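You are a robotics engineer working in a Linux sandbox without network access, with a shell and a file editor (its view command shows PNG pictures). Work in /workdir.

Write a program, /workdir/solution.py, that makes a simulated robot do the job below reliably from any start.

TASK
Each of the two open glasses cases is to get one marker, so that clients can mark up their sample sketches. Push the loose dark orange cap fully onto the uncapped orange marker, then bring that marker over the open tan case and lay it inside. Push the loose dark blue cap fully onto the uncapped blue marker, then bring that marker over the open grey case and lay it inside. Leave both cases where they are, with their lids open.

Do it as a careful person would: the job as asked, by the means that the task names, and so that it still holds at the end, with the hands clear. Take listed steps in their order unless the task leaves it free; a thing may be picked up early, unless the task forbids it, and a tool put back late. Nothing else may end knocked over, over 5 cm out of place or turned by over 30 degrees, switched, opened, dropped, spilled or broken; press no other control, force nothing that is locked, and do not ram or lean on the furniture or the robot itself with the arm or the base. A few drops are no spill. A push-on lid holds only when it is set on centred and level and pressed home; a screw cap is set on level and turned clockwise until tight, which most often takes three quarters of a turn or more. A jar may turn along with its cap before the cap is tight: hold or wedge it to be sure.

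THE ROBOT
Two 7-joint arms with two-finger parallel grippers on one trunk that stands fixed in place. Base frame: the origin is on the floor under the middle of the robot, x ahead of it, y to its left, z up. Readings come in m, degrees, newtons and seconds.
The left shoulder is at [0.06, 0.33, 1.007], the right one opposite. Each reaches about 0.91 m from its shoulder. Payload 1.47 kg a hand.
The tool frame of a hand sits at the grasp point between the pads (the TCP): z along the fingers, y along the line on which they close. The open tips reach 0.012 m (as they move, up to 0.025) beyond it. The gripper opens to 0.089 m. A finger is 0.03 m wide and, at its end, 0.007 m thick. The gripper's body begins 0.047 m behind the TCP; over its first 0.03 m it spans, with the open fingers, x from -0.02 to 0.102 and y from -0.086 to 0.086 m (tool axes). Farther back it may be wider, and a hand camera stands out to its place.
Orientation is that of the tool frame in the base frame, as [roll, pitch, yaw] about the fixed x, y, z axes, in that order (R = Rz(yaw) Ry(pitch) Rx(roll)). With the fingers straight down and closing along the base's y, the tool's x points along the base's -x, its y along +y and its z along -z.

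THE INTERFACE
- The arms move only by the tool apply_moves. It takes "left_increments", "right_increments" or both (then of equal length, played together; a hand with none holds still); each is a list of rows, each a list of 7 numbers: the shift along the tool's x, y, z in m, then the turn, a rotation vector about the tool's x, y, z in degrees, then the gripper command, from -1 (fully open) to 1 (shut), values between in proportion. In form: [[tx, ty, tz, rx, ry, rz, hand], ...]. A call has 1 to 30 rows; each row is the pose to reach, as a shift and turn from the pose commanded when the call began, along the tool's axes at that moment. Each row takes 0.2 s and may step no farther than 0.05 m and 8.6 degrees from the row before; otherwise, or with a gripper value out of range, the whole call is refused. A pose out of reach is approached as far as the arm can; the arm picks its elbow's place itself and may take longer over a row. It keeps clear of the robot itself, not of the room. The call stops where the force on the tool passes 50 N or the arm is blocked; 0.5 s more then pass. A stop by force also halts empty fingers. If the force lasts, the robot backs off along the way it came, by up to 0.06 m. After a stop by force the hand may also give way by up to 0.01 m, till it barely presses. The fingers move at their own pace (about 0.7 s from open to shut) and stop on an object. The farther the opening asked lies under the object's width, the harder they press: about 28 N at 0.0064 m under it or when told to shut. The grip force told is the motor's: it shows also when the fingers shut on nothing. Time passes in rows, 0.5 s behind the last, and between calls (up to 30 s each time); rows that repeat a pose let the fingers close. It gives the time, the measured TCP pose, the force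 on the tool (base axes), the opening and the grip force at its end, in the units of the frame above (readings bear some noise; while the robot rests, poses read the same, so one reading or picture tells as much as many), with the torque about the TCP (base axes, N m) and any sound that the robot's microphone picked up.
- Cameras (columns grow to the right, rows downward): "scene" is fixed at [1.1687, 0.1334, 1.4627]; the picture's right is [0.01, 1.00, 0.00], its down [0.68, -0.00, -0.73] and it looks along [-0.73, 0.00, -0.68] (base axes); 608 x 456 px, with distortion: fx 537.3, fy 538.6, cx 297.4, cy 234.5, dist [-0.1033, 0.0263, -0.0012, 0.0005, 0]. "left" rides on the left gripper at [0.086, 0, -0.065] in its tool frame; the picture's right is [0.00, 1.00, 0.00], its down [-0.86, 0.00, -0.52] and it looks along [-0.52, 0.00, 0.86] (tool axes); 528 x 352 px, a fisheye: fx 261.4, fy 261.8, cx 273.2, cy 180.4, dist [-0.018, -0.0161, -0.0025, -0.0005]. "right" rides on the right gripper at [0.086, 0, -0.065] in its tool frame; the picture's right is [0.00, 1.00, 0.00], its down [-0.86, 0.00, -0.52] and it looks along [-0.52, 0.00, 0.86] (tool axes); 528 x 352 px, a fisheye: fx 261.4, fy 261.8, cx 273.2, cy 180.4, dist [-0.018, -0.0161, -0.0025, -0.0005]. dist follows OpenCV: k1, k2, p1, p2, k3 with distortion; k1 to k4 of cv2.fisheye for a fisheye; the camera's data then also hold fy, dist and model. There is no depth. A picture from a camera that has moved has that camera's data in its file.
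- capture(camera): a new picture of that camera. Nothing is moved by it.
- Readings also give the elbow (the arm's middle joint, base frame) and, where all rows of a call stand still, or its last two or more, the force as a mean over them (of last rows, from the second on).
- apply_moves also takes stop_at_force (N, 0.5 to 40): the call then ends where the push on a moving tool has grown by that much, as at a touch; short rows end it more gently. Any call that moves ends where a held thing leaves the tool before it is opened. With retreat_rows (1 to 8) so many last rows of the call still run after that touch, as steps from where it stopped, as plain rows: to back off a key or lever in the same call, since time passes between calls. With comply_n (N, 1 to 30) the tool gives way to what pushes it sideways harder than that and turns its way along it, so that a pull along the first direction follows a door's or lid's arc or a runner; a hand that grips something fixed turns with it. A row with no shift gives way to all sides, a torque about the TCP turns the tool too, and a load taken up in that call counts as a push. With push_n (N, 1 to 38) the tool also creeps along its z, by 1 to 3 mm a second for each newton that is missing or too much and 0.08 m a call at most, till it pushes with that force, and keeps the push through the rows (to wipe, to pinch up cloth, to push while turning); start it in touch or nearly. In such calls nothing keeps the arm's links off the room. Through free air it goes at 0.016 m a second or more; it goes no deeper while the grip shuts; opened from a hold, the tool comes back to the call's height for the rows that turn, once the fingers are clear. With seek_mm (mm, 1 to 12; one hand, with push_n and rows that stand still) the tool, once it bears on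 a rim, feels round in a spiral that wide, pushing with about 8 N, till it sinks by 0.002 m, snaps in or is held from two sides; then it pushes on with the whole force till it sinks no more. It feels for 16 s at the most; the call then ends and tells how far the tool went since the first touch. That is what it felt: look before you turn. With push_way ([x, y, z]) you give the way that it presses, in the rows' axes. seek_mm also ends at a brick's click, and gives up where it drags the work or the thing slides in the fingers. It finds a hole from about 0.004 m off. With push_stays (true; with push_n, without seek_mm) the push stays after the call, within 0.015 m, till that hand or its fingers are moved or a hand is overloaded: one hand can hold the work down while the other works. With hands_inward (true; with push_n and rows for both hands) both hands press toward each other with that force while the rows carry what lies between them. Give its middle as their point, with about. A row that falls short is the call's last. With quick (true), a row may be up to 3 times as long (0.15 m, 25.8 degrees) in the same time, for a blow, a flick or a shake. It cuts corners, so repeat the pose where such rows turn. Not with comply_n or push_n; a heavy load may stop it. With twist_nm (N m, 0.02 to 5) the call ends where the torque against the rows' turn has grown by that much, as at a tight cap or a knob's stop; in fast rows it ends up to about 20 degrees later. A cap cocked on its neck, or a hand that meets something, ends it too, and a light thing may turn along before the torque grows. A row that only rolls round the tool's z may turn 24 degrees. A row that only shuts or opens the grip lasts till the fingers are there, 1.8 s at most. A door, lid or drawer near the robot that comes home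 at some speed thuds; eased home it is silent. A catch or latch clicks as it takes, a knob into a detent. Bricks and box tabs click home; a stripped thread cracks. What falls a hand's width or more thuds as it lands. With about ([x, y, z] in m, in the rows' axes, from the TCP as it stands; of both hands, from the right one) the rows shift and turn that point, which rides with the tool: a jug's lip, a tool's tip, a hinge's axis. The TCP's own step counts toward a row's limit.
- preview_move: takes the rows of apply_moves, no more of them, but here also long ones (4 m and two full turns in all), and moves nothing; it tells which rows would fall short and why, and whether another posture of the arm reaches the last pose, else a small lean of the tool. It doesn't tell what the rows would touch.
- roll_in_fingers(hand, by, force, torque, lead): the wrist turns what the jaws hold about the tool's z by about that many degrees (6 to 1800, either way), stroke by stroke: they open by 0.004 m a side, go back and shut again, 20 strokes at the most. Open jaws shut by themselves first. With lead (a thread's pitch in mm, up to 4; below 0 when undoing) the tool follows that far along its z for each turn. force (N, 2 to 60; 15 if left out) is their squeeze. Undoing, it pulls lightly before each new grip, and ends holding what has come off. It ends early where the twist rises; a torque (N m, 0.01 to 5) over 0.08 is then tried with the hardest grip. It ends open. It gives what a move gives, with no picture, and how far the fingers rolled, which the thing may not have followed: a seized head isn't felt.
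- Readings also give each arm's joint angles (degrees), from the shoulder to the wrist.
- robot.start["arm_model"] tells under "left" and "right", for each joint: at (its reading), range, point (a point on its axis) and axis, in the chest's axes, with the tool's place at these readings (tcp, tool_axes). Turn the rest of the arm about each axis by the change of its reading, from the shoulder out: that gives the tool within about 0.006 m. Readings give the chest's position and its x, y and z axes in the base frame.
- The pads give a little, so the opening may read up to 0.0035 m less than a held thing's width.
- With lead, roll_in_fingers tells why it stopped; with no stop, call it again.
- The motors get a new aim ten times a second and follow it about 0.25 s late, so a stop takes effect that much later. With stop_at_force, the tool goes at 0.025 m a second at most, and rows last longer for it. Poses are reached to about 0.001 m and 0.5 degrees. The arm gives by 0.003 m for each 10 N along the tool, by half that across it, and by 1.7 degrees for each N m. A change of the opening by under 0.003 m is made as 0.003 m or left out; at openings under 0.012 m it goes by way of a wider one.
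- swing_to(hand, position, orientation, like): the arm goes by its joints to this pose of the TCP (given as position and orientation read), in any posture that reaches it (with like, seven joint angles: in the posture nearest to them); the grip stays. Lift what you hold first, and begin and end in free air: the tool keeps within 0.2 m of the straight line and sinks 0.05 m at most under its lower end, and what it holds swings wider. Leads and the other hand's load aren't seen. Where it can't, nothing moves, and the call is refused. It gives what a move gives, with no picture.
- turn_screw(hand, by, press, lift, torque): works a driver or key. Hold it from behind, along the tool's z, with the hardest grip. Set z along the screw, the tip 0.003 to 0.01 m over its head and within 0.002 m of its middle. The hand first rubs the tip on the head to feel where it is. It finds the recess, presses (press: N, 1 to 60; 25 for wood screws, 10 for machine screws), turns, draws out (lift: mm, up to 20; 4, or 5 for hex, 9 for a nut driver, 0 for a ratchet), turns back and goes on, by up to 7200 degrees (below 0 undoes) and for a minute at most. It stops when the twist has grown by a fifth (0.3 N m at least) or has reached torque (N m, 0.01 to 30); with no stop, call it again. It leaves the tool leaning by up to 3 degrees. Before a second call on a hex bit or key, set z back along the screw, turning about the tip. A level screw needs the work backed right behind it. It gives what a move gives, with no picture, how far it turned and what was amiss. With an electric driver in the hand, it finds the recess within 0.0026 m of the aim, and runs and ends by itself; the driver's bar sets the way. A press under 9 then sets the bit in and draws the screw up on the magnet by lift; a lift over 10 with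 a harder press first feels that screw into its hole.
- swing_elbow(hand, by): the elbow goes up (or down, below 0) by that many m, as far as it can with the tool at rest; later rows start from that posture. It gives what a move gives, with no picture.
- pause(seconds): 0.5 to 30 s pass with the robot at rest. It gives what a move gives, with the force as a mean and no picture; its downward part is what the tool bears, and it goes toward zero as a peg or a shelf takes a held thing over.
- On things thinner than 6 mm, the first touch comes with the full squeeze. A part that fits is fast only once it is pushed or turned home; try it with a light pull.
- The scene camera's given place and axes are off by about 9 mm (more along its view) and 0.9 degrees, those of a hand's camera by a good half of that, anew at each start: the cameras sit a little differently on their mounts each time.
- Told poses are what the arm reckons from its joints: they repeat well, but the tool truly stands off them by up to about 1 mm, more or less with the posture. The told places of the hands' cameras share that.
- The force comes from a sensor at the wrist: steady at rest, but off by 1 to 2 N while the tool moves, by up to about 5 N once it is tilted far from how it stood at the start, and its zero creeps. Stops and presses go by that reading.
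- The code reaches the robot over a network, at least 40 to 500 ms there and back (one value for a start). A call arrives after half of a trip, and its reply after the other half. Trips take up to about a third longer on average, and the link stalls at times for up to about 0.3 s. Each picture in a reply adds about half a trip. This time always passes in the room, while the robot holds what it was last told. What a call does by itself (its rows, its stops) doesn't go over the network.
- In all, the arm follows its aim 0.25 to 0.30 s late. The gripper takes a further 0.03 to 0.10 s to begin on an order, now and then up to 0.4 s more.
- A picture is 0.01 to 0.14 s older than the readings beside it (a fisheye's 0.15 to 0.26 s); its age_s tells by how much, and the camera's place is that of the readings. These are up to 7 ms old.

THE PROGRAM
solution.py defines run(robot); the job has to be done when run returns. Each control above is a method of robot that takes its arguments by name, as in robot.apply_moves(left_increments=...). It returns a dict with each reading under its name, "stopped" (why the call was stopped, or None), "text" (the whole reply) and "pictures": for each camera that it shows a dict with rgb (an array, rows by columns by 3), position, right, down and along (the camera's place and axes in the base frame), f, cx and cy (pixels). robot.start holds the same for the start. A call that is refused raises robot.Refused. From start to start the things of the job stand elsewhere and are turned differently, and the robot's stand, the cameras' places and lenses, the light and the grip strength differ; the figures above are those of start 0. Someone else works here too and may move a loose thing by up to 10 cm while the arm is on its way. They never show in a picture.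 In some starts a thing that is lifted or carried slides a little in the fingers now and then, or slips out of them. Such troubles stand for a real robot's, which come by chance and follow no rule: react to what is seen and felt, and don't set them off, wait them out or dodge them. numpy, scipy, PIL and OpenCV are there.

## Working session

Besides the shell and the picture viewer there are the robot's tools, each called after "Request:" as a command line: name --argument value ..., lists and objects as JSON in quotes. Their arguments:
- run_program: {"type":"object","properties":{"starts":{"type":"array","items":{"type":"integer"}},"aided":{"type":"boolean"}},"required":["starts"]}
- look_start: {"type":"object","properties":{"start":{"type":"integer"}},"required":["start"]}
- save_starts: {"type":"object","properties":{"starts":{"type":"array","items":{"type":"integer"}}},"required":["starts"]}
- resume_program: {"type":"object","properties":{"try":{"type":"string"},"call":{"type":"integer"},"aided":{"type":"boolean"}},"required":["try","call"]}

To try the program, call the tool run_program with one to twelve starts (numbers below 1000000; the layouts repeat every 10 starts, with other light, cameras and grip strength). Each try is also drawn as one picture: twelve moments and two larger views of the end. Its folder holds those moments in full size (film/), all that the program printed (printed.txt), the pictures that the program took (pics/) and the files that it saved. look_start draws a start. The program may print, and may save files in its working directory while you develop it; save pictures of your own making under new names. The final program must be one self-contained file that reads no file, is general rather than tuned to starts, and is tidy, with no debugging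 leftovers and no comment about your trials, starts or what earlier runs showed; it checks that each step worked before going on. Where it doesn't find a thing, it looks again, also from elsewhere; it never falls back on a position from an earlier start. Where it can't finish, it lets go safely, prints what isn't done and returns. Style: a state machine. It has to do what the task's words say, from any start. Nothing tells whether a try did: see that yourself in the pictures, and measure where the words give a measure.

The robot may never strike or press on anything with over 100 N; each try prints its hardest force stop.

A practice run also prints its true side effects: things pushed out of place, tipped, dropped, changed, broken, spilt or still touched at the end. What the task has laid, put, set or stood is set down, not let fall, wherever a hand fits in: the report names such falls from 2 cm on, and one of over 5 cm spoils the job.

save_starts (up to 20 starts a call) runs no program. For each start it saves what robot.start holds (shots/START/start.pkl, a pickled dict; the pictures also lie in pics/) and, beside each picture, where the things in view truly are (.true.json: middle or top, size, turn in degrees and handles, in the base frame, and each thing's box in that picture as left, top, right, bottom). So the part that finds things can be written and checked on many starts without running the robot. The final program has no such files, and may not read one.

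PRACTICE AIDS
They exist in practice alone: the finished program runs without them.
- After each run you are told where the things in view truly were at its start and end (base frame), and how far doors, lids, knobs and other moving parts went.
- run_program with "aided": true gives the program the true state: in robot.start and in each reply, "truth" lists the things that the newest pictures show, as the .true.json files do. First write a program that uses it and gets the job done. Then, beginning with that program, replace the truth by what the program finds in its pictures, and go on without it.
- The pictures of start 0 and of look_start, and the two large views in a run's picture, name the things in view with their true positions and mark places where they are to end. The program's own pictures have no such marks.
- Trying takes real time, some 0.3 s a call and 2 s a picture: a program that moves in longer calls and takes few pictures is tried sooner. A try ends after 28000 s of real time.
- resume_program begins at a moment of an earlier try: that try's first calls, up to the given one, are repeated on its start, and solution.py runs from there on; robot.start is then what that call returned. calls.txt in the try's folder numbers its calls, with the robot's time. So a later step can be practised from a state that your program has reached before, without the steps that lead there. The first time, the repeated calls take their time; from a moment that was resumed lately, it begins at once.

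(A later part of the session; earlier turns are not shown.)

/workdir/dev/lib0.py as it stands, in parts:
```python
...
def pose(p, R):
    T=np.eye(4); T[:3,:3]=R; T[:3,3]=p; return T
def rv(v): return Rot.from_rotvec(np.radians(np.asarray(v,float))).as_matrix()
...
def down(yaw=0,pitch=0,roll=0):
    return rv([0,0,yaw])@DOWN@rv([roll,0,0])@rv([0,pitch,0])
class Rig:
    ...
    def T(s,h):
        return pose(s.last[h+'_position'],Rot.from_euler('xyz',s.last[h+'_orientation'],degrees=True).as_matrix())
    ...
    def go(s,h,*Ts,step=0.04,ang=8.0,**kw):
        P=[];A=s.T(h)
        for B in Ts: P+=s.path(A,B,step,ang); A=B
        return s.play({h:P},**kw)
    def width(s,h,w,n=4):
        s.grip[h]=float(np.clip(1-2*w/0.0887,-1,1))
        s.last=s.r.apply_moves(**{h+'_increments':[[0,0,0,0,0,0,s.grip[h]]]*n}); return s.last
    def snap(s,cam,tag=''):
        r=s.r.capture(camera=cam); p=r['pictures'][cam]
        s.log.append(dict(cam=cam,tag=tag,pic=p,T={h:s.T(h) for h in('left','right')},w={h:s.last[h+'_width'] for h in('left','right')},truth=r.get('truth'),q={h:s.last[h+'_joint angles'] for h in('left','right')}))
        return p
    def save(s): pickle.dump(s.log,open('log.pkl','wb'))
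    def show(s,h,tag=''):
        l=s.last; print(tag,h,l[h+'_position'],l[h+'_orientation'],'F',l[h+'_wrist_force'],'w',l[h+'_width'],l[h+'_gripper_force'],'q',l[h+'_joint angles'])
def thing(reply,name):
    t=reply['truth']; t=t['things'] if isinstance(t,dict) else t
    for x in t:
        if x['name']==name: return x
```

View /workdir/dev/a.png

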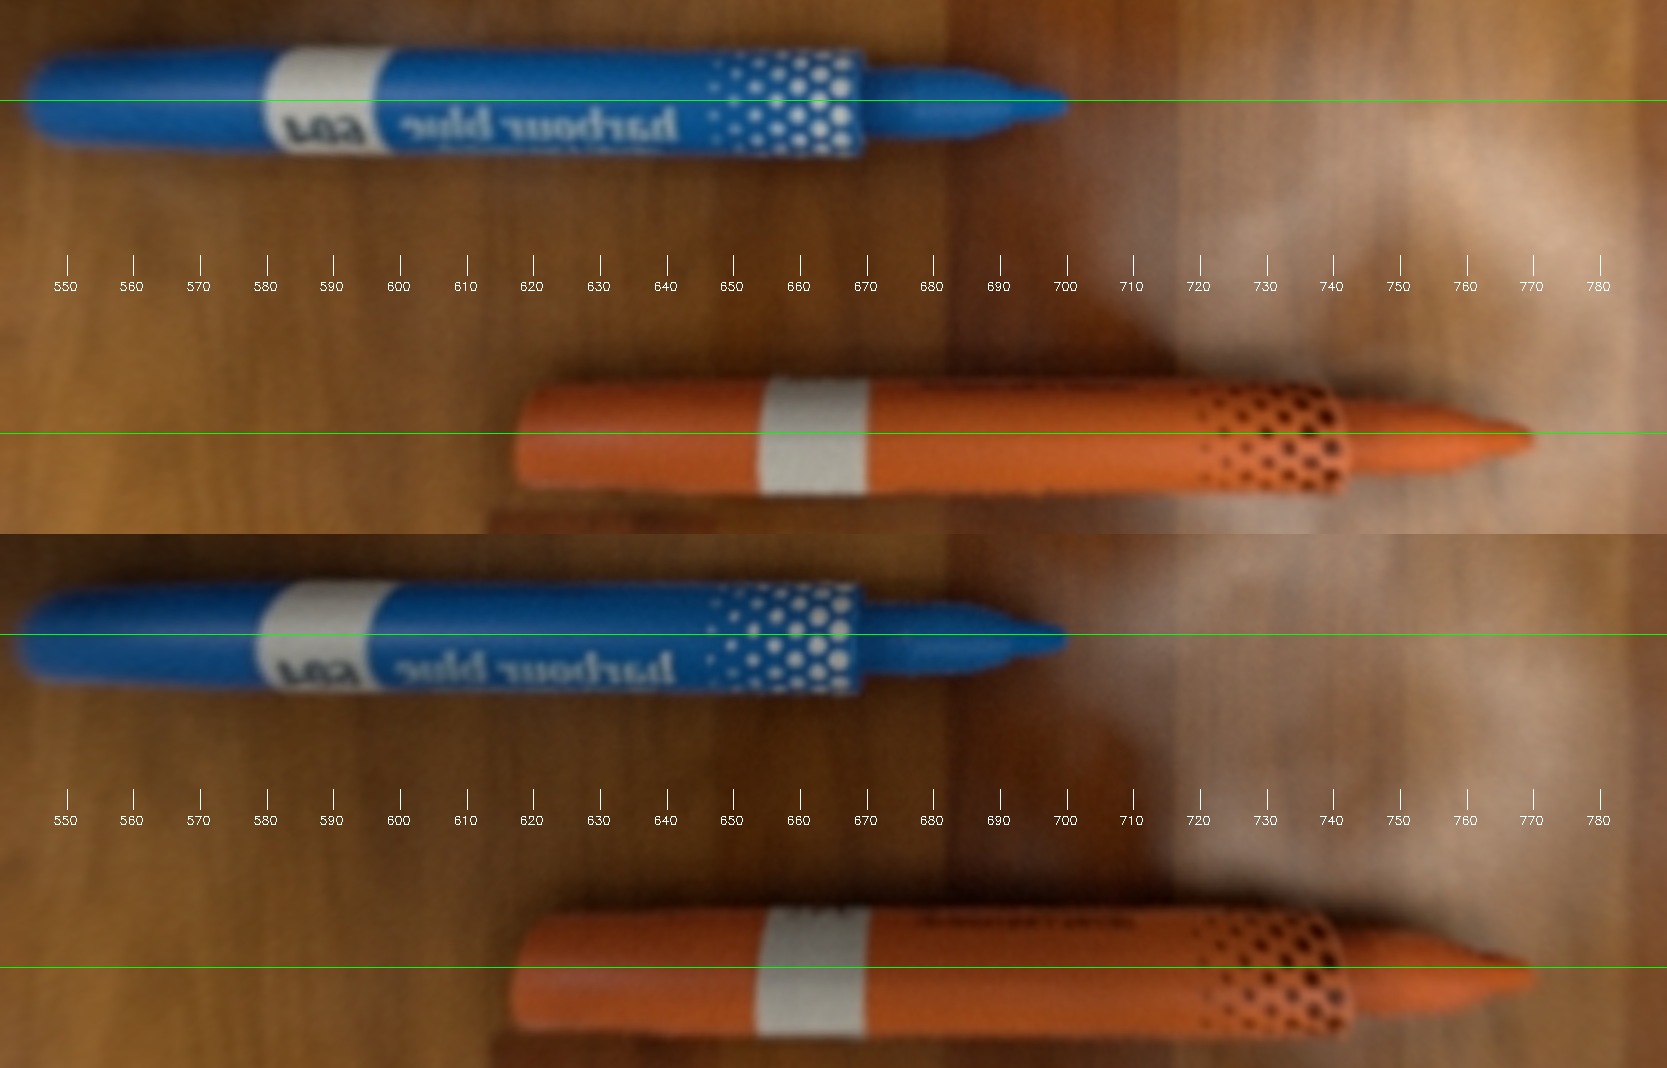

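```bash
cd /workdir; cat >> dev/lib0.py <<'E'
def frame(z,x):
    z=np.array(z,float); z/=np.linalg.norm(z); x=np.array(x,float); x-=z*(x@z); x/=np.linalg.norm(x)
    return np.array([x,np.cross(z,x),z]).T
def lean(yaw,tilt):
    # camera side towards heading yaw, fingers leaning outward by tilt
    u=np.array([np.cos(np.radians(yaw)),np.sin(np.radians(yaw)),0]); t=np.radians(tilt)
    return frame(u*np.sin(t)+np.array([0,0,-np.cos(t)]),u)
def tr(v): return pose(v,np.eye(3))
def settle(g,h):
    g.last=g.r.pause(seconds=0.5)
def tshow(g,*names):
    for n in names:
        t=thing(g.last,n)
        print('   ',n,None if t is None else {k:v for k,v in t.items() if k not in('name','box')})
E
cat > dev/e2.py <<'E'
def run(robot):
    g=Rig(robot)
    M,C='left','right'
    mk,cp='carrot orange marker','carrot orange marker cap'
    g.go(C,pose([0.5,-0.1,0.97],down(-90)),pose([0.55,-0.05,0.97],down(-170)))
    g.go(M,pose([0.42,0.33,1.0],down(90)),pose([0.42,0.35,1.0],down(175)))
    g.width(C,0.04)
    R=lean(30,12)
    G=pose(np.array([0.68,0.10,0.7695])-R[:,2]*0.021,R)
    g.go(C,tr([0,0,0.12])@G,tr([0,0,0.04])@G); settle(g,C); g.snap(C,'pre'); g.go(C,G,step=0.01); settle(g,C); g.go(C,G); settle(g,C); g.show(C,'atcap'); g.snap(C,'at')
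    g.width(C,0,5); g.show(C,'closed'); 
    capT=np.linalg.inv(g.T(C))@pose([0.68,0.10,0.75],np.eye(3)); print(capT)
    g.go(C,tr([0,0,0.1])@G,step=0.02); g.snap(C,'held'); tshow(g,cp)
    g.go(C,pose([0.52,-0.2,0.97],lean(0,0)))
    g.width(M,0.04)
    R=lean(0,0); G=pose([0.68,0.02,0.7765],R)
    g.go(M,pose([0.55,0.2,0.95],R),tr([0,0,0.12])@G,tr([0,0,0.04])@G); settle(g,M); g.snap(M,'pre'); g.go(M,G,step=0.01); settle(g,M); g.go(M,G); settle(g,M); g.show(M,'atm'); g.snap(M,'at')
    g.width(M,0,5); g.show(M,'closed')
    mT=np.linalg.inv(g.T(M))@pose([0.62,0.02,0.7577],np.eye(3)); print(mT)
    g.go(M,tr([0,0,0.1])@G,step=0.02); g.snap(M,'held'); tshow(g,mk)
    t=np.array([0,-1,1])/2**.5
    P=np.array([0.55,0.03,0.92])
    RM=lean(-90,45)
    tip=(mT@[0.15,0,0,1])[:3]
    TM=pose(P-RM@tip,RM)
    g.go(M,pose([0.58,0.1,0.92],lean(-45,10)),TM); settle(g,M); g.go(M,TM); settle(g,M); g.show(M,'mate')
    Rc=frame(t,[1,0,0])@capT[:3,:3].T
    if Rc[0,0]<0: Rc=frame(t,[-1,0,0])@capT[:3,:3].T
    a=capT[:3,2]; Rc=frame(t,[1,0,0])@frame(a,[1,0,0]).T
    TC=lambda d: pose(P+t*d-Rc@capT[:3,3],Rc)
    g.go(C,TC(0.06),TC(0.01)); settle(g,C); g.go(C,TC(0.01)); settle(g,C); g.show(C,'mate')
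    g.snap(M,'m'); g.snap(C,'c'); g.snap('scene'); tshow(g,mk,cp)
    print('expect',P-t*0.075,P+t*(0.01+0.0195))
    for d in np.arange(0.0,-0.05,-0.002):
        r=g.go(C,TC(d),step=0.001); r=g.last=robot.pause(seconds=0.5)
        FM=np.array(r[M+'_wrist_force']); FC=np.array(r[C+'_wrist_force'])
        gap=((g.T(C)@capT)[:3,3]-(g.T(M)@mT@[0.15,0,0,1])[:3])
        a,b=thing(r,mk),thing(r,cp)
        print('%.3f'%d,'gap',gap@t*1000,(gap-t*(gap@t))*1000,'FC',FC,round(FC@t,1),'FM',FM,round(FM@t,1),r[M+'_width'],r[C+'_width'],(np.array(b['centre'])-a['centre'])@t,r['text'].split('chest axes')[1].split('\n')[1:])
        if FC@t>33: break
    g.snap(M,'m'); g.snap(C,'c'); g.snap('scene'); tshow(g,mk,cp)
    g.save()
E
cat dev/lib0.py dev/e2.py > solution.py
```

```text
(no output)
```

Request:
run_program --starts '[0]' --aided true

```text
start 0: the program ran to its end; ended at 142 s after 93 calls; force stops 0; side effects: marker orange is still touched; marker orange/cap is still touched; picture: runs/003_start0/film.png
truly, at the start (base frame, m): carrot orange marker middle [0.695, 0.02, 0.758], turned -90.0 degrees; tan case top [0.58, 0.4, 0.752], turned -40.0 degrees; harbour blue marker middle [0.625, -0.03, 0.758], turned -90.0 degrees; grey case top [0.524, -0.138, 0.752], turned -18.0 degrees; grey case lid middle [0.543, -0.08, 0.808], turned to 100.0 degrees (shut 0.0, open 100.0); harbour blue marker cap middle [0.58, 0.11, 0.769], turned -90.0 degrees; grey glasses case middle [0.524, -0.138, 0.761], turned -18.0 degrees; tan glasses case middle [0.58, 0.4, 0.761], turned -40.0 degrees; tan case lid middle [0.619, 0.447, 0.808], turned to 100.0 degrees (shut 0.0, open 100.0); carrot orange marker cap middle [0.68, 0.1, 0.769], turned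 -90.0 degrees
truly, at the end (base frame, m): carrot orange marker middle [0.55, 0.094, 0.857], turned -180.0 degrees; tan case top [0.58, 0.4, 0.752], turned -40.0 degrees; harbour blue marker middle [0.625, -0.03, 0.758], turned -90.0 degrees; carrot orange marker cap middle [0.551, 0.048, 0.901], turned -130.0 degrees; harbour blue marker cap middle [0.58, 0.11, 0.769], turned -90.0 degrees; grey case lid middle [0.543, -0.08, 0.808], turned to 100.0 degrees (shut 0.0, open 100.0); grey glasses case middle [0.524, -0.138, 0.761], turned -18.0 degrees; tan glasses case middle [0.58, 0.4, 0.761], turned -40.0 degrees; tan case lid middle [0.619, 0.447, 0.808], turned to 100.0 degrees (shut 0.0, open 100.0); black felt pen cap middle [0.886, -0.112, 0.757], turned -120.0 degrees; eraser middle [0.83, -0.26, 0.756], turned -20.0 degrees
truly, parts that move: grey case lid turns from 0 (shut) to 100 (open) degrees: 100 at the start, 100 to 100 on the way, 100 at the end; tan case lid turns from 0 (shut) to 100 (open) degrees: 100 at the start, 100 to 100 on the way, 100 at the end; ruler roller turns from 0 (shut) to 360 (open) degrees: 0.1 at the start, 0.1 to 0.1 on the way, 0.1 at the end; caliper slide slides from 0 (shut) to 150 (open) mm: 0 at the start, 0 to 0 on the way, 0 at the end
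 0.2 -0.2  1. ] 0.8 FM [-0.7 -1.   1. ] 1.4 0.0152 0.0144 0.07636753236814717 []
-0.020 gap -19.05548793369453 [0.8093 0.5873 0.5873] FC [-0.1 -0.2  0.6] 0.6 FM [-0.9 -0.6  1.2] 1.3 0.0152 0.0144 0.07495331880577406 []
-0.022 gap -21.597076365269373 [0.876  0.1353 0.1353] FC [-0.1 -0.3  0.5] 0.6 FM [-0.5 -0.8  1.1] 1.3 0.0152 0.0144 0.07212489168102788 []
-0.024 gap -23.506264674473115 [0.576  0.2853 0.2853] FC [-0.3 -0.1  0.8] 0.6 FM [-0.6 -0.7  1.2] 1.3 0.0152 0.0144 0.07000357133746823 []
-0.026 gap -25.442125841714326 [0.6598 0.0034 0.0034] FC [ 0.  -0.1  0.5] 0.4 FM [-0.9 -1.   0.9] 1.3 0.0152 0.0144 0.06858935777509513 []
-0.028 gap -27.365689278740266 [0.7626 0.4494 0.4494] FC [-0.7 -0.2  0.7] 0.6 FM [ 0.1 -0.9  0.8] 1.2 0.0152 0.0144 0.0664680374315355 []
-0.030 gap -28.99216104724215 [0.5285 0.4002 0.4002] FC [-0.3 -0.6  1.2] 1.3 FM [-0.4  0.1  0.6] 0.4 0.0152 0.0144 0.06434671708797585 []
-0.032 gap -28.977348805578604 [0.6744 0.222  0.222 ] FC [-0.3 -2.5  3.1] 4.0 FM [-0.2  1.8 -1.4] -2.3 0.0152 0.0144 0.06576093065034895 []
-0.034 gap -29.09722282887666 [0.6482 0.5247 0.5247] FC [-1.9 -4.5  5.9] 7.4 FM [ 0.9  3.4 -4.3] -5.4 0.0152 0.0144 0.06434671708797585 []
-0.036 gap -29.268878681716405 [0.6657 0.3324 0.3324] FC [-0.9 -5.5  6.9] 8.8 FM [ 0.1  5.  -5.4] -7.4 0.0152 0.0144 0.06434671708797583 []
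-0.038 gap -29.175679052057365 [0.7014 0.7519 0.7519] FC [-0.5 -7.4  8.6] 11.3 FM [-0.1  6.9 -7.2] -10.0 0.0152 0.0144 0.06505382386916239 []
-0.040 gap -30.331368678116846 [0.2257 0.703  0.703 ] FC [-1.1 -9.2 10.8] 14.1 FM [ 0.2  8.2 -9.2] -12.3 0.0152 0.0144 0.0636396103067893 []
-0.042 gap -30.517514982637987 [0.4203 0.2687 0.2687] FC [ -0.5 -10.2  12.7] 16.2 FM [ -0.1   9.2 -11. ] -14.3 0.0152 0.0144 0.0636396103067893 []
-0.044 gap -30.405663624658946 [-0.1666  0.6256  0.6256] FC [ -0.3 -12.4  13.9] 18.6 FM [ -0.5  11.4 -12.4] -16.8 0.0152 0.0144 0.06293250352560276 []
-0.046 gap -30.378398647021662 [0.2786 0.9651 0.9651] FC [ -0.7 -13.1  16.7] 21.1 FM [  0.   12.5 -15. ] -19.4 0.0152 0.0144 0.06434671708797585 []
-0.048 gap -30.334478516992874 [0.2906 0.7208 0.7208] FC [ -0.5 -15.2  18.2] 23.6 FM [ -0.1  14.5 -16.7] -22.1 0.0152 0.0144 0.0636396103067893 []
    carrot orange marker {'centre': [0.55, 0.094, 0.857], 'size': [0.015, 0.015, 0.15], 'yaw': -180.0, 'tilt': 47, 'foot_top_z': [0.8, 0.914]}
    carrot orange marker cap {'centre': [0.551, 0.048, 0.901], 'size': [0.015, 0.015, 0.039], 'yaw': -130.0, 'tilt': 46, 'foot_top_z': [0.88, 0.922]}
```

```bash
cd /workdir; cut -c1-260 runs/003_start0/printed.txt | head -40; python3 -c "
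import pickle,cv2,numpy as np
L=pickle.load(open('runs/003_start0/log.pkl','rb'))
ims=[cv2.resize(l['pic']['rgb'][...,::-1],(528,352)) for l in L]
print([l['tag'] for l in L])
cv2.imwrite('dev/a.png',np.vstack([np.hstack(ims[3*i:3*i+3]) for i in range(4)]))
"
```

```text
atcap right [0.676, 0.0976, 0.7899] [179.7, -11.8, 30.3] F [0.0, 0.0, 0.9] w 0.0405 0.0 q [44.9, 63.8, -19.8, 53.5, 19.9, 53.6, -2.9]
closed right [0.6771, 0.0976, 0.79] [179.7, -11.8, 29.8] F [-0.2, 0.1, 0.4] w 0.0144 28.1 q [44.8, 64.1, -19.9, 52.9, 19.9, 53.9, -2.4]
[[ 0.8494  0.4865  0.2045 -0.0045]
 [ 0.496  -0.8683  0.0051 -0.0009]
 [ 0.1801  0.0971 -0.9789  0.0399]
 [ 0.      0.      0.      1.    ]]
    carrot orange marker cap {'centre': [0.679, 0.099, 0.869], 'size': [0.015, 0.015, 0.039], 'yaw': -90.0, 'tilt': 0, 'foot_top_z': [0.849, 0.888]}
atm left [0.6801, 0.02, 0.7766] [-180.0, -0.4, 0.2] F [-0.3, 0.1, 0.2] w 0.0405 0.1 q [22.2, 58.6, 7.9, 59.7, -7.8, 61.7, 30.3]
closed left [0.6801, 0.0201, 0.7766] [-180.0, -0.4, 0.3] F [-0.4, 0.2, 0.1] w 0.0152 28.0 q [22.2, 58.6, 7.9, 59.8, -7.9, 61.7, 30.3]
[[ 1.      0.0052  0.007  -0.0602]
 [ 0.0052 -1.     -0.     -0.0002]
 [ 0.007   0.     -1.      0.0185]
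 [ 0.      0.      0.      1.    ]]
    carrot orange marker {'centre': [0.695, 0.02, 0.856], 'size': [0.015, 0.015, 0.15], 'yaw': -90.0, 'tilt': 91, 'foot_top_z': [0.848, 0.865]}
mate left [0.5502, 0.1074, 0.8701] [-179.9, -45.2, -90.0] F [-1.1, -0.3, 1.3] w 0.0152 27.8 q [-25.3, 22.3, 39.0, 120.1, 47.4, 43.5, -115.3]
mate right [0.5466, -0.0061, 0.9547] [-134.7, -8.3, -8.6] F [-0.1, 0.0, 0.6] w 0.0144 27.7 q [58.4, 9.9, -33.8, 120.3, 71.3, 39.3, -22.0]
    carrot orange marker {'centre': [0.55, 0.083, 0.867], 'size': [0.015, 0.015, 0.15], 'yaw': 180.0, 'tilt': 45, 'foot_top_z': [0.809, 0.926]}
    carrot orange marker cap {'centre': [0.55, 0.008, 0.94], 'size': [0.015, 0.015, 0.039], 'yaw': -129.0, 'tilt': 45, 'foot_top_z': [0.919, 0.961]}
expect [0.55  0.083 0.867] [0.55   0.0091 0.9409]
0.000 gap -0.021232726120177795 [0.1871 0.2447 0.2447] FC [-0.1 -0.4  0.6] 0.7 FM [-1.1 -0.6  1.4] 1.4 0.0152 0.0144 0.09475230867899741 []
-0.002 gap -1.5061569666119308 [0.2871 0.2947 0.2947] FC [ 0.1 -0.1  0.6] 0.5 FM [-1.  -0.4  1.5] 1.3 0.0152 0.0144 0.09263098833543776 []
-0.004 gap -3.60479487579411 [-0.1622 -0.5214 -0.5214] FC [ 0.1 -0.2  0.5] 0.5 FM [-0.8 -0.4  1.5] 1.3 0.0152 0.0144 0.09050966799187811 []
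-0.006 gap -6.008957931828352 [ 0.7378 -0.0214 -0.0214] FC [ 0.2 -0.5  0.4] 0.6 FM [-1.  -0.5  1.4] 1.3 0.0152 0.0144 0.08838834764831847 []
-0.008 gap -8.435803422240113 [-0.5129 -0.5053 -0.5053] FC [ 0.2 -0.2  0.4] 0.4 FM [-1.  -0.6  1.3] 1.3 0.0152 0.0144 0.08626702730475883 []
-0.010 gap -9.756623872117023 [0.9378 0.2286 0.2286] FC [ 0.1 -0.2  0.3] 0.4 FM [-0.9 -0.6  1.3] 1.3 0.0152 0.0144 0.08485281374238574 []
-0.012 gap -11.80723353755803 [ 0.5378 -0.1214 -0.1214] FC [ 0.2 -0.2  0.7] 0.6 FM [-0.9 -0.4  1.4] 1.3 0.0152 0.0144 0.08273149339882609 []
-0.014 gap -13.526972246783238 [ 0.1871 -0.2053 -0.2053] FC [0.3 0.  0.5] 0.4 FM [-0.9 -0.3  1.4] 1.2 0.0152 0.0144 0.081317279836453 []
-0.016 gap -15.234377720688535 [0.876 0.186 0.186] FC [-0.5 -0.1  0.8] 0.6 FM [-0.5 -0.8  0.7] 1.1 0.0152 0.0144 0.07848885271170682 []
-0.018 gap -17.90756771245719 [0.3597 0.1612 0.1612] FC [ 0.2 -0.2  1. ] 0.8 FM [-0.7 -1.   1. ] 1.4 0.0152 0.0144 0.07636753236814717 []
-0.020 gap -19.05548793369453 [0.8093 0.5873 0.5873] FC [-0.1 -0.2  0.6] 0.6 FM [-0.9 -0.6  1.2] 1.3 0.0152 0.0144 0.07495331880577406 []
-0.022 gap -21.597076365269373 [0.876  0.1353 0.1353] FC [-0.1 -0.3  0.5] 0.6 FM [-0.5 -0.8  1.1] 1.3 0.0152 0.0144 0.07212489168102788 []
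-0.024 gap -23.506264674473115 [0.576  0.2853 0.2853] FC [-0.3 -0.1  0.8] 0.6 FM [-0.6 -0.7  1.2] 1.3 0.0152 0.0144 0.07000357133746823 []
-0.026 gap -25.442125841714326 [0.6598 0.0034 0.0034] FC [ 0.  -0.1  0.5] 0.4 FM [-0.9 -1.   0.9] 1.3 0.0152 0.0144 0.06858935777509513 []
-0.028 gap -27.365689278740266 [0.7626 0.4494 0.4494] FC [-0.7 -0.2  0.7] 0.6 FM [ 0.1 -0.9  0.8] 1.2 0.0152 0.0144 0.0664680374315355 []
-0.030 gap -28.99216104724215 [0.5285 0.4002 0.4002] FC [-0.3 -0.6  1.2] 1.3 FM [-0.4  0.1  0.6] 0.4 0.0152 0.0144 0.06434671708797585 []
-0.032 gap -28.977348805578604 [0.6744 0.222  0.222 ] FC [-0.3 -2.5  3.1] 4.0 FM [-0.2  1.8 -1.4] -2.3 0.0152 0.0144 0.06576093065034895 []
-0.034 gap -29.09722282887666 [0.6482 0.5247 0.5247] FC [-1.9 -4.5  5.9] 7.4 FM [ 0.9  3.4 -4.3] -5.4 0.0152 0.0144 0.06434671708797585 []
-0.036 gap -29.268878681716405 [0.6657 0.3324 0.3324] FC [-0.9 -5.5  6.9] 8.8 FM [ 0.1  5.  -5.4] -7.4 0.0152 0.0144 0.06434671708797583 []
-0.038 gap -29.175679052057365 [0.7014 0.7519 0.7519] FC [-0.5 -7.4  8.6] 11.3 FM [-0.1  6.9 -7.2] -10.0 0.0152 0.0144 0.06505382386916239 []
-0.040 gap -30.331368678116846 [0.2257 0.703  0.703 ] FC [-1.1 -9.2 10.8] 14.1 FM [ 0.2  8.2 -9.2] -12.3 0.0152 0.0144 0.0636396103067893 []
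['pre', 'at', 'held', 'pre', 'at', 'held', 'm', 'c', '', 'm', 'c', '']
```

View /workdir/dev/a.png

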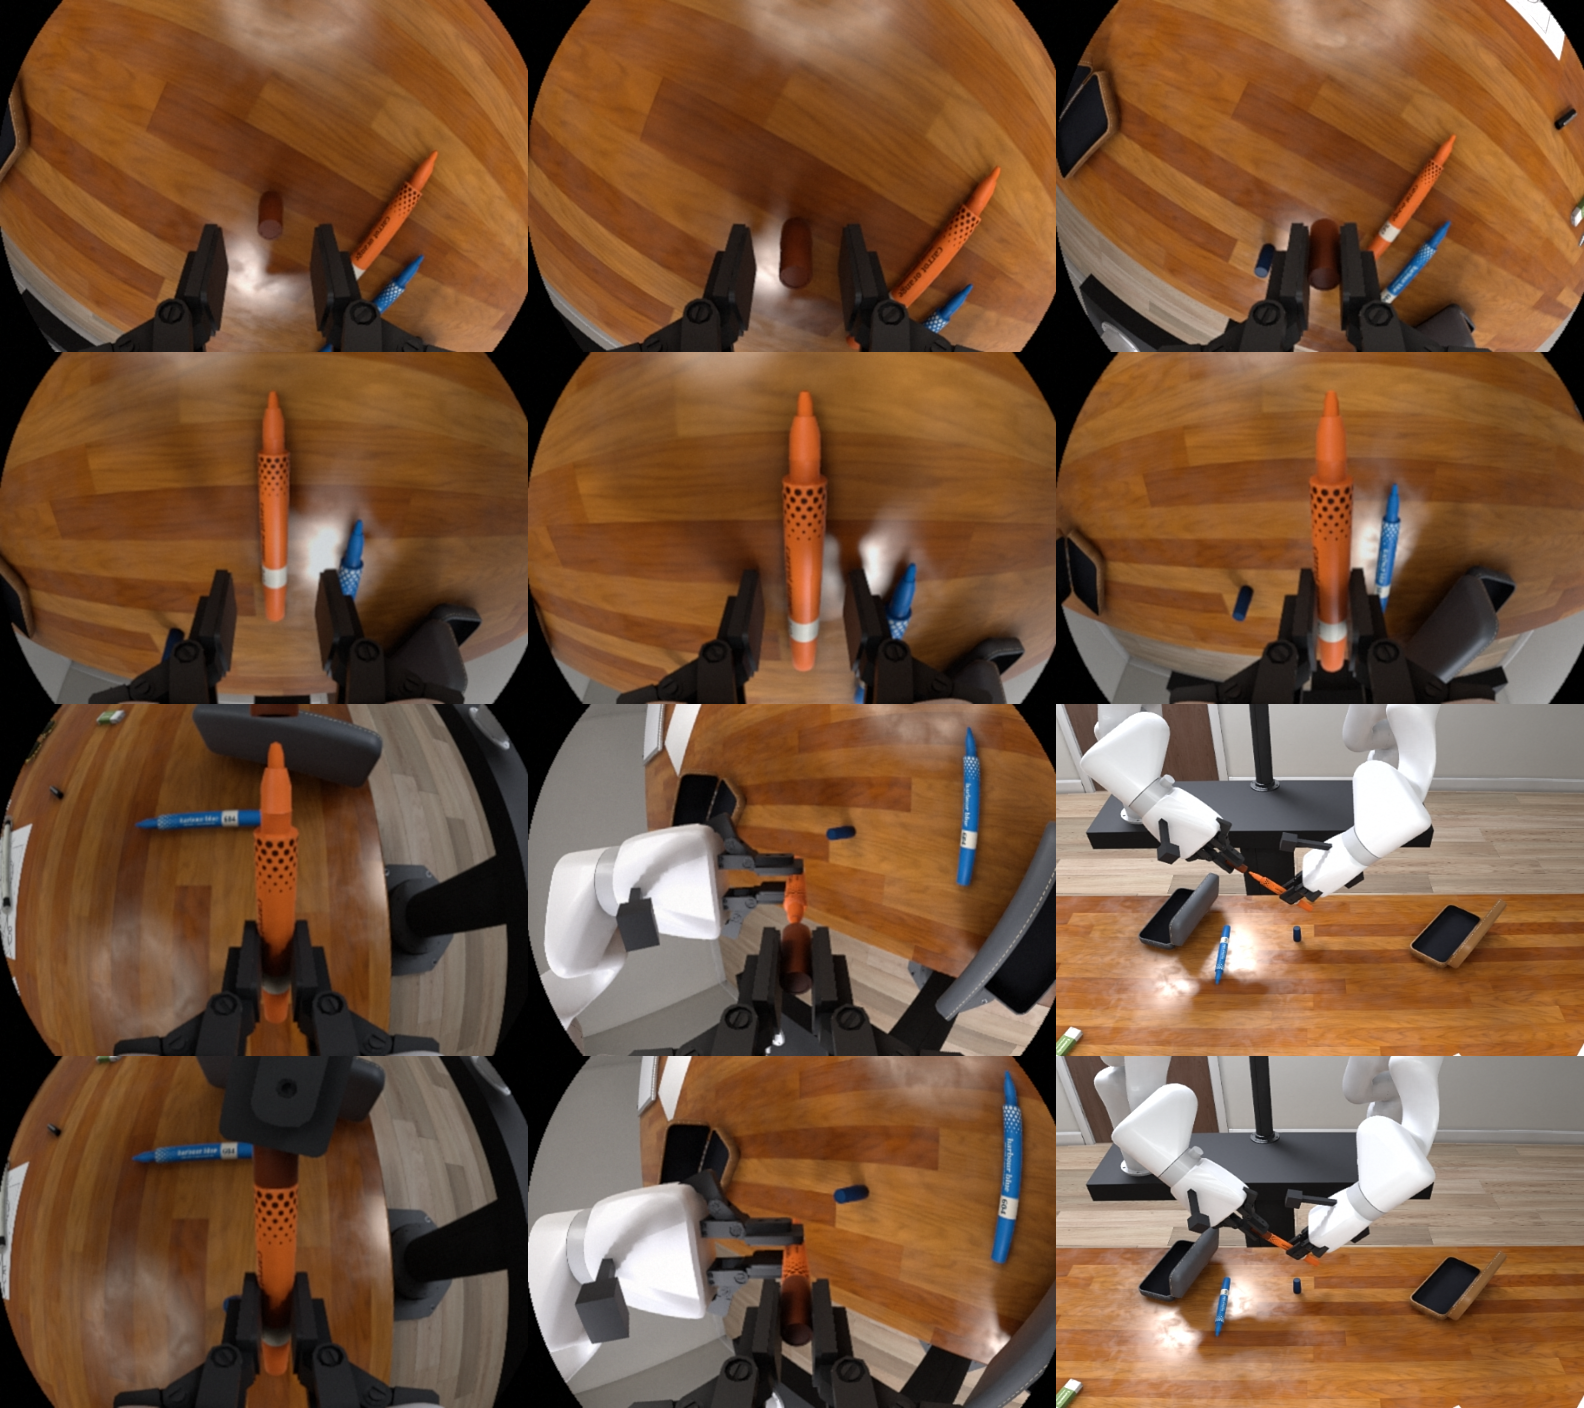

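```bash
cd /workdir; tail -5 runs/003_start0/calls.txt; cat > dev/e3.py <<'E'
def run(robot):
    g=Rig(robot)
    M,C='left','right'
    mk,cp='carrot orange marker','carrot orange marker cap'
    t=np.array([0,-1,1])/2**.5
    def rep(tag):
        r=g.last=robot.pause(seconds=0.5)
        FM=np.array(r[M+'_wrist_force']); FC=np.array(r[C+'_wrist_force'])
        print(tag,round(FC@t,1),round(FM@t,1),(g.T(C)[:3,3]-g.T(M)[:3,3])@t,[k for k in r if not k.startswith(('left','right'))])
    rep('start')
    for d in (0.012,0.004,0.002,0.002,0.002):
        g.go(C,tr(t*d)@g.T(C),step=0.002); rep(d)
    g.go(C,tr(-t*0.004)@g.T(C),step=0.002); rep('back')
    g.width(C,0.04); rep('open'); g.snap(M); g.snap(C)
    g.go(C,tr(t*0.06)@g.T(C),pose([0.5,-0.2,1.0],lean(0,0))); g.snap(M); tshow(g,mk,cp)
    yaw=-40; u=rv([0,0,yaw]); c=np.array([0.58,0.4,0.752])
    def at(a,b,z,dy=0):
        R=lean(yaw+dy,0); return pose(c+u@[a,b,z+0.0077]-R@[0.019,0,0.0185],R)
    g.go(M,pose([0.55,0.2,0.93],lean(-60,0)),at(0,-0.008,0.13)); settle(g,M); g.snap(M,'above'); tshow(g,mk,cp)
    g.go(M,at(0,-0.008,0.035),step=0.01,stop_at_force=5); settle(g,M); g.go(M,at(0,-0.008,0.03)); settle(g,M); g.snap(M,'near'); g.show(M); tshow(g,mk,cp)
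    g.go(M,at(0,-0.008,0.005),step=0.003,stop_at_force=3); settle(g,M); g.snap(M,'in'); g.show(M); g.snap('scene'); tshow(g,mk,cp,'tan case','tan case lid')
    for a in (0.002,0.004,0.006,0.004,0.002,0.0,-0.002,-0.004):
        g.go(M,at(a,-0.008,0.005),step=0.001); settle(g,M); g.show(M,a); tshow(g,'tan case')
    g.save()
E
cat dev/lib0.py dev/e3.py > solution.py
```

```text
89 139.4 s apply_moves
90 140.7 s pause
91 141.0 s capture
92 141.5 s capture
93 142.0 s capture
```

Request:
resume_program --try "003_start0" --call 90 --aided true

```text
start 0: the program ran to its end; ended at 207 s after 47 calls; force stops 0; side effects: marker orange is still touched; picture: runs/004_start0/film.png
truly, at the start (base frame, m): carrot orange marker middle [0.695, 0.02, 0.758], turned -90.0 degrees; tan case top [0.58, 0.4, 0.752], turned -40.0 degrees; harbour blue marker middle [0.625, -0.03, 0.758], turned -90.0 degrees; grey case top [0.524, -0.138, 0.752], turned -18.0 degrees; grey case lid middle [0.543, -0.08, 0.808], turned to 100.0 degrees (shut 0.0, open 100.0); harbour blue marker cap middle [0.58, 0.11, 0.769], turned -90.0 degrees; grey glasses case middle [0.524, -0.138, 0.761], turned -18.0 degrees; tan glasses case middle [0.58, 0.4, 0.761], turned -40.0 degrees; tan case lid middle [0.619, 0.447, 0.808], turned to 100.0 degrees (shut 0.0, open 100.0); carrot orange marker cap middle [0.68, 0.1, 0.769], turned -90.0 degrees
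truly, at the end (base frame, m): carrot orange marker middle [0.569, 0.398, 0.764], turned -130.0 degrees; tan case top [0.579, 0.401, 0.752], turned -40.0 degrees; harbour blue marker middle [0.625, -0.03, 0.758], turned -90.0 degrees; grey case top [0.524, -0.138, 0.752], turned -18.0 degrees; tan glasses case middle [0.579, 0.401, 0.761], turned -40.0 degrees; tan case lid middle [0.618, 0.447, 0.808], turned to 100.0 degrees (shut 0.0, open 100.0); carrot orange marker cap middle [0.618, 0.358, 0.763], turned -131.0 degrees; grey case lid middle [0.543, -0.08, 0.808], turned to 100.0 degrees (shut 0.0, open 100.0); grey glasses case middle [0.524, -0.138, 0.761], turned -18.0 degrees; harbour blue marker cap middle [0.58, 0.11, 0.769], turned -90.0 degrees; eraser middle [0.83, -0.26, 0.756], turned -20.0 degrees; blank sheet middle [0.884, 0.682, 0.75], its own corners [[0.854, 0.856, 0.75], [0.708, 0.697, 0.75], [0.913, 0.508, 0.75], [1.06, 0.667, 0.75]], 100% lying open; caliper slide middle [0.827, -0.367, 0.753], slid to 0.0 (shut 0.0, open 0.15)
truly, parts that move: grey case lid turns from 0 (shut) to 100 (open) degrees: 100 at the start, 100 to 100 on the way, 100 at the end; tan case lid turns from 0 (shut) to 100 (open) degrees: 100 at the start, 100 to 100 on the way, 100 at the end; ruler roller turns from 0 (shut) to 360 (open) degrees: 0.1 at the start, 0.1 to 0.1 on the way, 0.1 at the end; caliper slide slides from 0 (shut) to 150 (open) mm: 0 at the start, 0 to 0 on the way, 0 at the end
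31.0, 'tilt': 91, 'foot_top_z': [0.778, 0.799]}
 left [0.5604, 0.4059, 0.7835] [179.9, 0.0, -39.8] F [-0.2, 0.3, 0.1] w 0.0152 27.8 q [-20.8, 23.3, 12.4, 120.0, -7.9, 37.5, -42.9]
    carrot orange marker {'centre': [0.572, 0.396, 0.765], 'size': [0.015, 0.015, 0.15], 'yaw': -130.0, 'tilt': 91, 'foot_top_z': [0.756, 0.773]}
    carrot orange marker cap {'centre': [0.621, 0.355, 0.764], 'size': [0.015, 0.015, 0.039], 'yaw': -131.0, 'tilt': 91, 'foot_top_z': [0.753, 0.775]}
    tan case {'top': [0.58, 0.4, 0.752], 'size': [0.16, 0.07], 'yaw': -40.0}
    tan case lid {'centre': [0.619, 0.447, 0.808], 'handles': [[0.616, 0.443, 0.848]], 'moves': 'turns', 'axis': [-0.77, 0.64, 0.0], 'pivot': [0.605, 0.43, 0.772], 'now': 100.0, 'shut_open': [0.0, 100.0]}
0.002 left [0.5611, 0.4049, 0.7835] [179.9, 0.0, -39.8] F [-0.1, 0.3, -0.3] w 0.0152 27.8 q [-20.7, 23.5, 12.4, 119.8, -7.9, 37.6, -42.8]
    tan case {'top': [0.58, 0.4, 0.752], 'size': [0.16, 0.07], 'yaw': -40.0}
0.004 left [0.5639, 0.4031, 0.7833] [179.9, 0.0, -40.3] F [-0.3, 0.5, -0.1] w 0.0152 28.1 q [-20.5, 23.9, 12.5, 119.2, -8.1, 37.7, -42.9]
    tan case {'top': [0.582, 0.398, 0.752], 'size': [0.16, 0.07], 'yaw': -39.0}
0.006 left [0.5655, 0.4024, 0.7827] [-179.8, -0.1, -40.0] F [-0.1, 0.4, -0.3] w 0.0152 28.8 q [-20.2, 23.9, 12.3, 119.2, -8.4, 37.4, -42.3]
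    tan case {'top': [0.583, 0.397, 0.752], 'size': [0.16, 0.07], 'yaw': -39.0}
0.004 left [0.5632, 0.4035, 0.7834] [-179.8, -0.1, -40.0] F [-0.1, 0.4, 0.0] w 0.0152 27.6 q [-20.4, 23.6, 12.3, 119.7, -8.3, 37.3, -42.5]
    tan case {'top': [0.583, 0.397, 0.752], 'size': [0.16, 0.07], 'yaw': -39.0}
0.002 left [0.5615, 0.4049, 0.7833] [179.9, 0.3, -40.0] F [-0.2, 0.3, -0.2] w 0.0152 28.0 q [-20.4, 23.6, 12.3, 119.5, -8.3, 37.9, -42.6]
    tan case {'top': [0.582, 0.398, 0.752], 'size': [0.16, 0.07], 'yaw': -39.0}
0.0 left [0.5605, 0.406, 0.7832] [-179.8, 0.0, -40.0] F [-0.2, 0.1, -0.2] w 0.0152 27.6 q [-20.7, 23.3, 12.3, 120.2, -8.2, 37.1, -42.8]
    tan case {'top': [0.581, 0.399, 0.752], 'size': [0.16, 0.07], 'yaw': -39.0}
-0.002 left [0.5584, 0.4074, 0.783] [179.8, -0.3, -40.0] F [-0.4, 0.2, -0.2] w 0.0152 28.2 q [-21.3, 23.1, 12.6, 120.6, -7.5, 37.0, -43.7]
    tan case {'top': [0.58, 0.4, 0.752], 'size': [0.16, 0.07], 'yaw': -40.0}
-0.004 left [0.5574, 0.4082, 0.7829] [-179.8, 0.0, -40.0] F [-0.2, 0.2, 0.0] w 0.0152 27.8 q [-21.0, 22.9, 12.3, 120.9, -8.1, 36.8, -43.2]
    tan case {'top': [0.579, 0.401, 0.752], 'size': [0.16, 0.07], 'yaw': -40.0}
```

```bash
cd /workdir; cut -c1-200 runs/004_start0/printed.txt | head -18; python3 -c "
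import pickle,cv2,numpy as np
L=pickle.load(open('runs/004_start0/log.pkl','rb'))
ims=[cv2.resize(l['pic']['rgb'][...,::-1],(792,528),interpolation=cv2.INTER_CUBIC) for l in L]
print([l['tag'] for l in L])
ims=[ims[i] for i in (0,2,3,4,5,6)]
cv2.imwrite('dev/a.png',np.vstack([np.hstack(ims[2*i:2*i+2]) for i in range(3)]))
"
```

```text
start 23.5 -22.3 0.0988535280098793 ['stopped', 'text', 'clock', 'chest position', 'chest axes', 'truth', 'pictures']
0.012 15.3 -14.0 0.0990656600442353 ['stopped', 'text', 'clock', 'chest position', 'chest axes', 'truth', 'pictures']
0.004 11.9 -10.6 0.09927779207859129 ['stopped', 'text', 'clock', 'chest position', 'chest axes', 'truth', 'pictures']
0.002 10.5 -9.1 0.09899494936611662 ['stopped', 'text', 'clock', 'chest position', 'chest axes', 'truth', 'pictures']
0.002 9.0 -7.6 0.09899494936611668 ['stopped', 'text', 'clock', 'chest position', 'chest axes', 'truth', 'pictures']
0.002 7.8 -6.4 0.09913637072235389 ['stopped', 'text', 'clock', 'chest position', 'chest axes', 'truth', 'pictures']
back 10.5 -9.1 0.0994192134348286 ['stopped', 'text', 'clock', 'chest position', 'chest axes', 'truth', 'pictures']
open 0.5 1.2 0.08555992052357222 ['stopped', 'text', 'clock', 'chest position', 'chest axes', 'truth', 'pictures']
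    carrot orange marker {'centre': [0.55, 0.083, 0.867], 'size': [0.015, 0.015, 0.15], 'yaw': 179.0, 'tilt': 45, 'foot_top_z': [0.809, 0.925]}
    carrot orange marker cap {'centre': [0.55, 0.038, 0.912], 'size': [0.015, 0.015, 0.039], 'yaw': -130.0, 'tilt': 45, 'foot_top_z': [0.891, 0.933]}
    carrot orange marker {'centre': [0.57, 0.397, 0.89], 'size': [0.015, 0.015, 0.15], 'yaw': -130.0, 'tilt': 91, 'foot_top_z': [0.882, 0.899]}
    carrot orange marker cap {'centre': [0.619, 0.356, 0.889], 'size': [0.015, 0.015, 0.039], 'yaw': -131.0, 'tilt': 91, 'foot_top_z': [0.879, 0.9]}
 left [0.56, 0.4063, 0.8081] [179.9, 0.0, -40.3] F [-0.1, 0.3, -0.3] w 0.0152 28.0 q [-19.5, 20.1, 11.2, 119.7, -5.7, 40.8, -45.0]
    carrot orange marker {'centre': [0.571, 0.396, 0.789], 'size': [0.015, 0.015, 0.15], 'yaw': -130.0, 'tilt': 91, 'foot_top_z': [0.781, 0.798]}
    carrot orange marker cap {'centre': [0.62, 0.355, 0.789], 'size': [0.015, 0.015, 0.039], 'yaw': -131.0, 'tilt': 91, 'foot_top_z': [0.778, 0.799]}
 left [0.5604, 0.4059, 0.7835] [179.9, 0.0, -39.8] F [-0.2, 0.3, 0.1] w 0.0152 27.8 q [-20.8, 23.3, 12.4, 120.0, -7.9, 37.5, -42.9]
    carrot orange marker {'centre': [0.572, 0.396, 0.765], 'size': [0.015, 0.015, 0.15], 'yaw': -130.0, 'tilt': 91, 'foot_top_z': [0.756, 0.773]}
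    carrot orange marker cap {'centre': [0.621, 0.355, 0.764], 'size': [0.015, 0.015, 0.039], 'yaw': -131.0, 'tilt': 91, 'foot_top_z': [0.753, 0.775]}
['', '', '', 'above', 'near', 'in', '']
```

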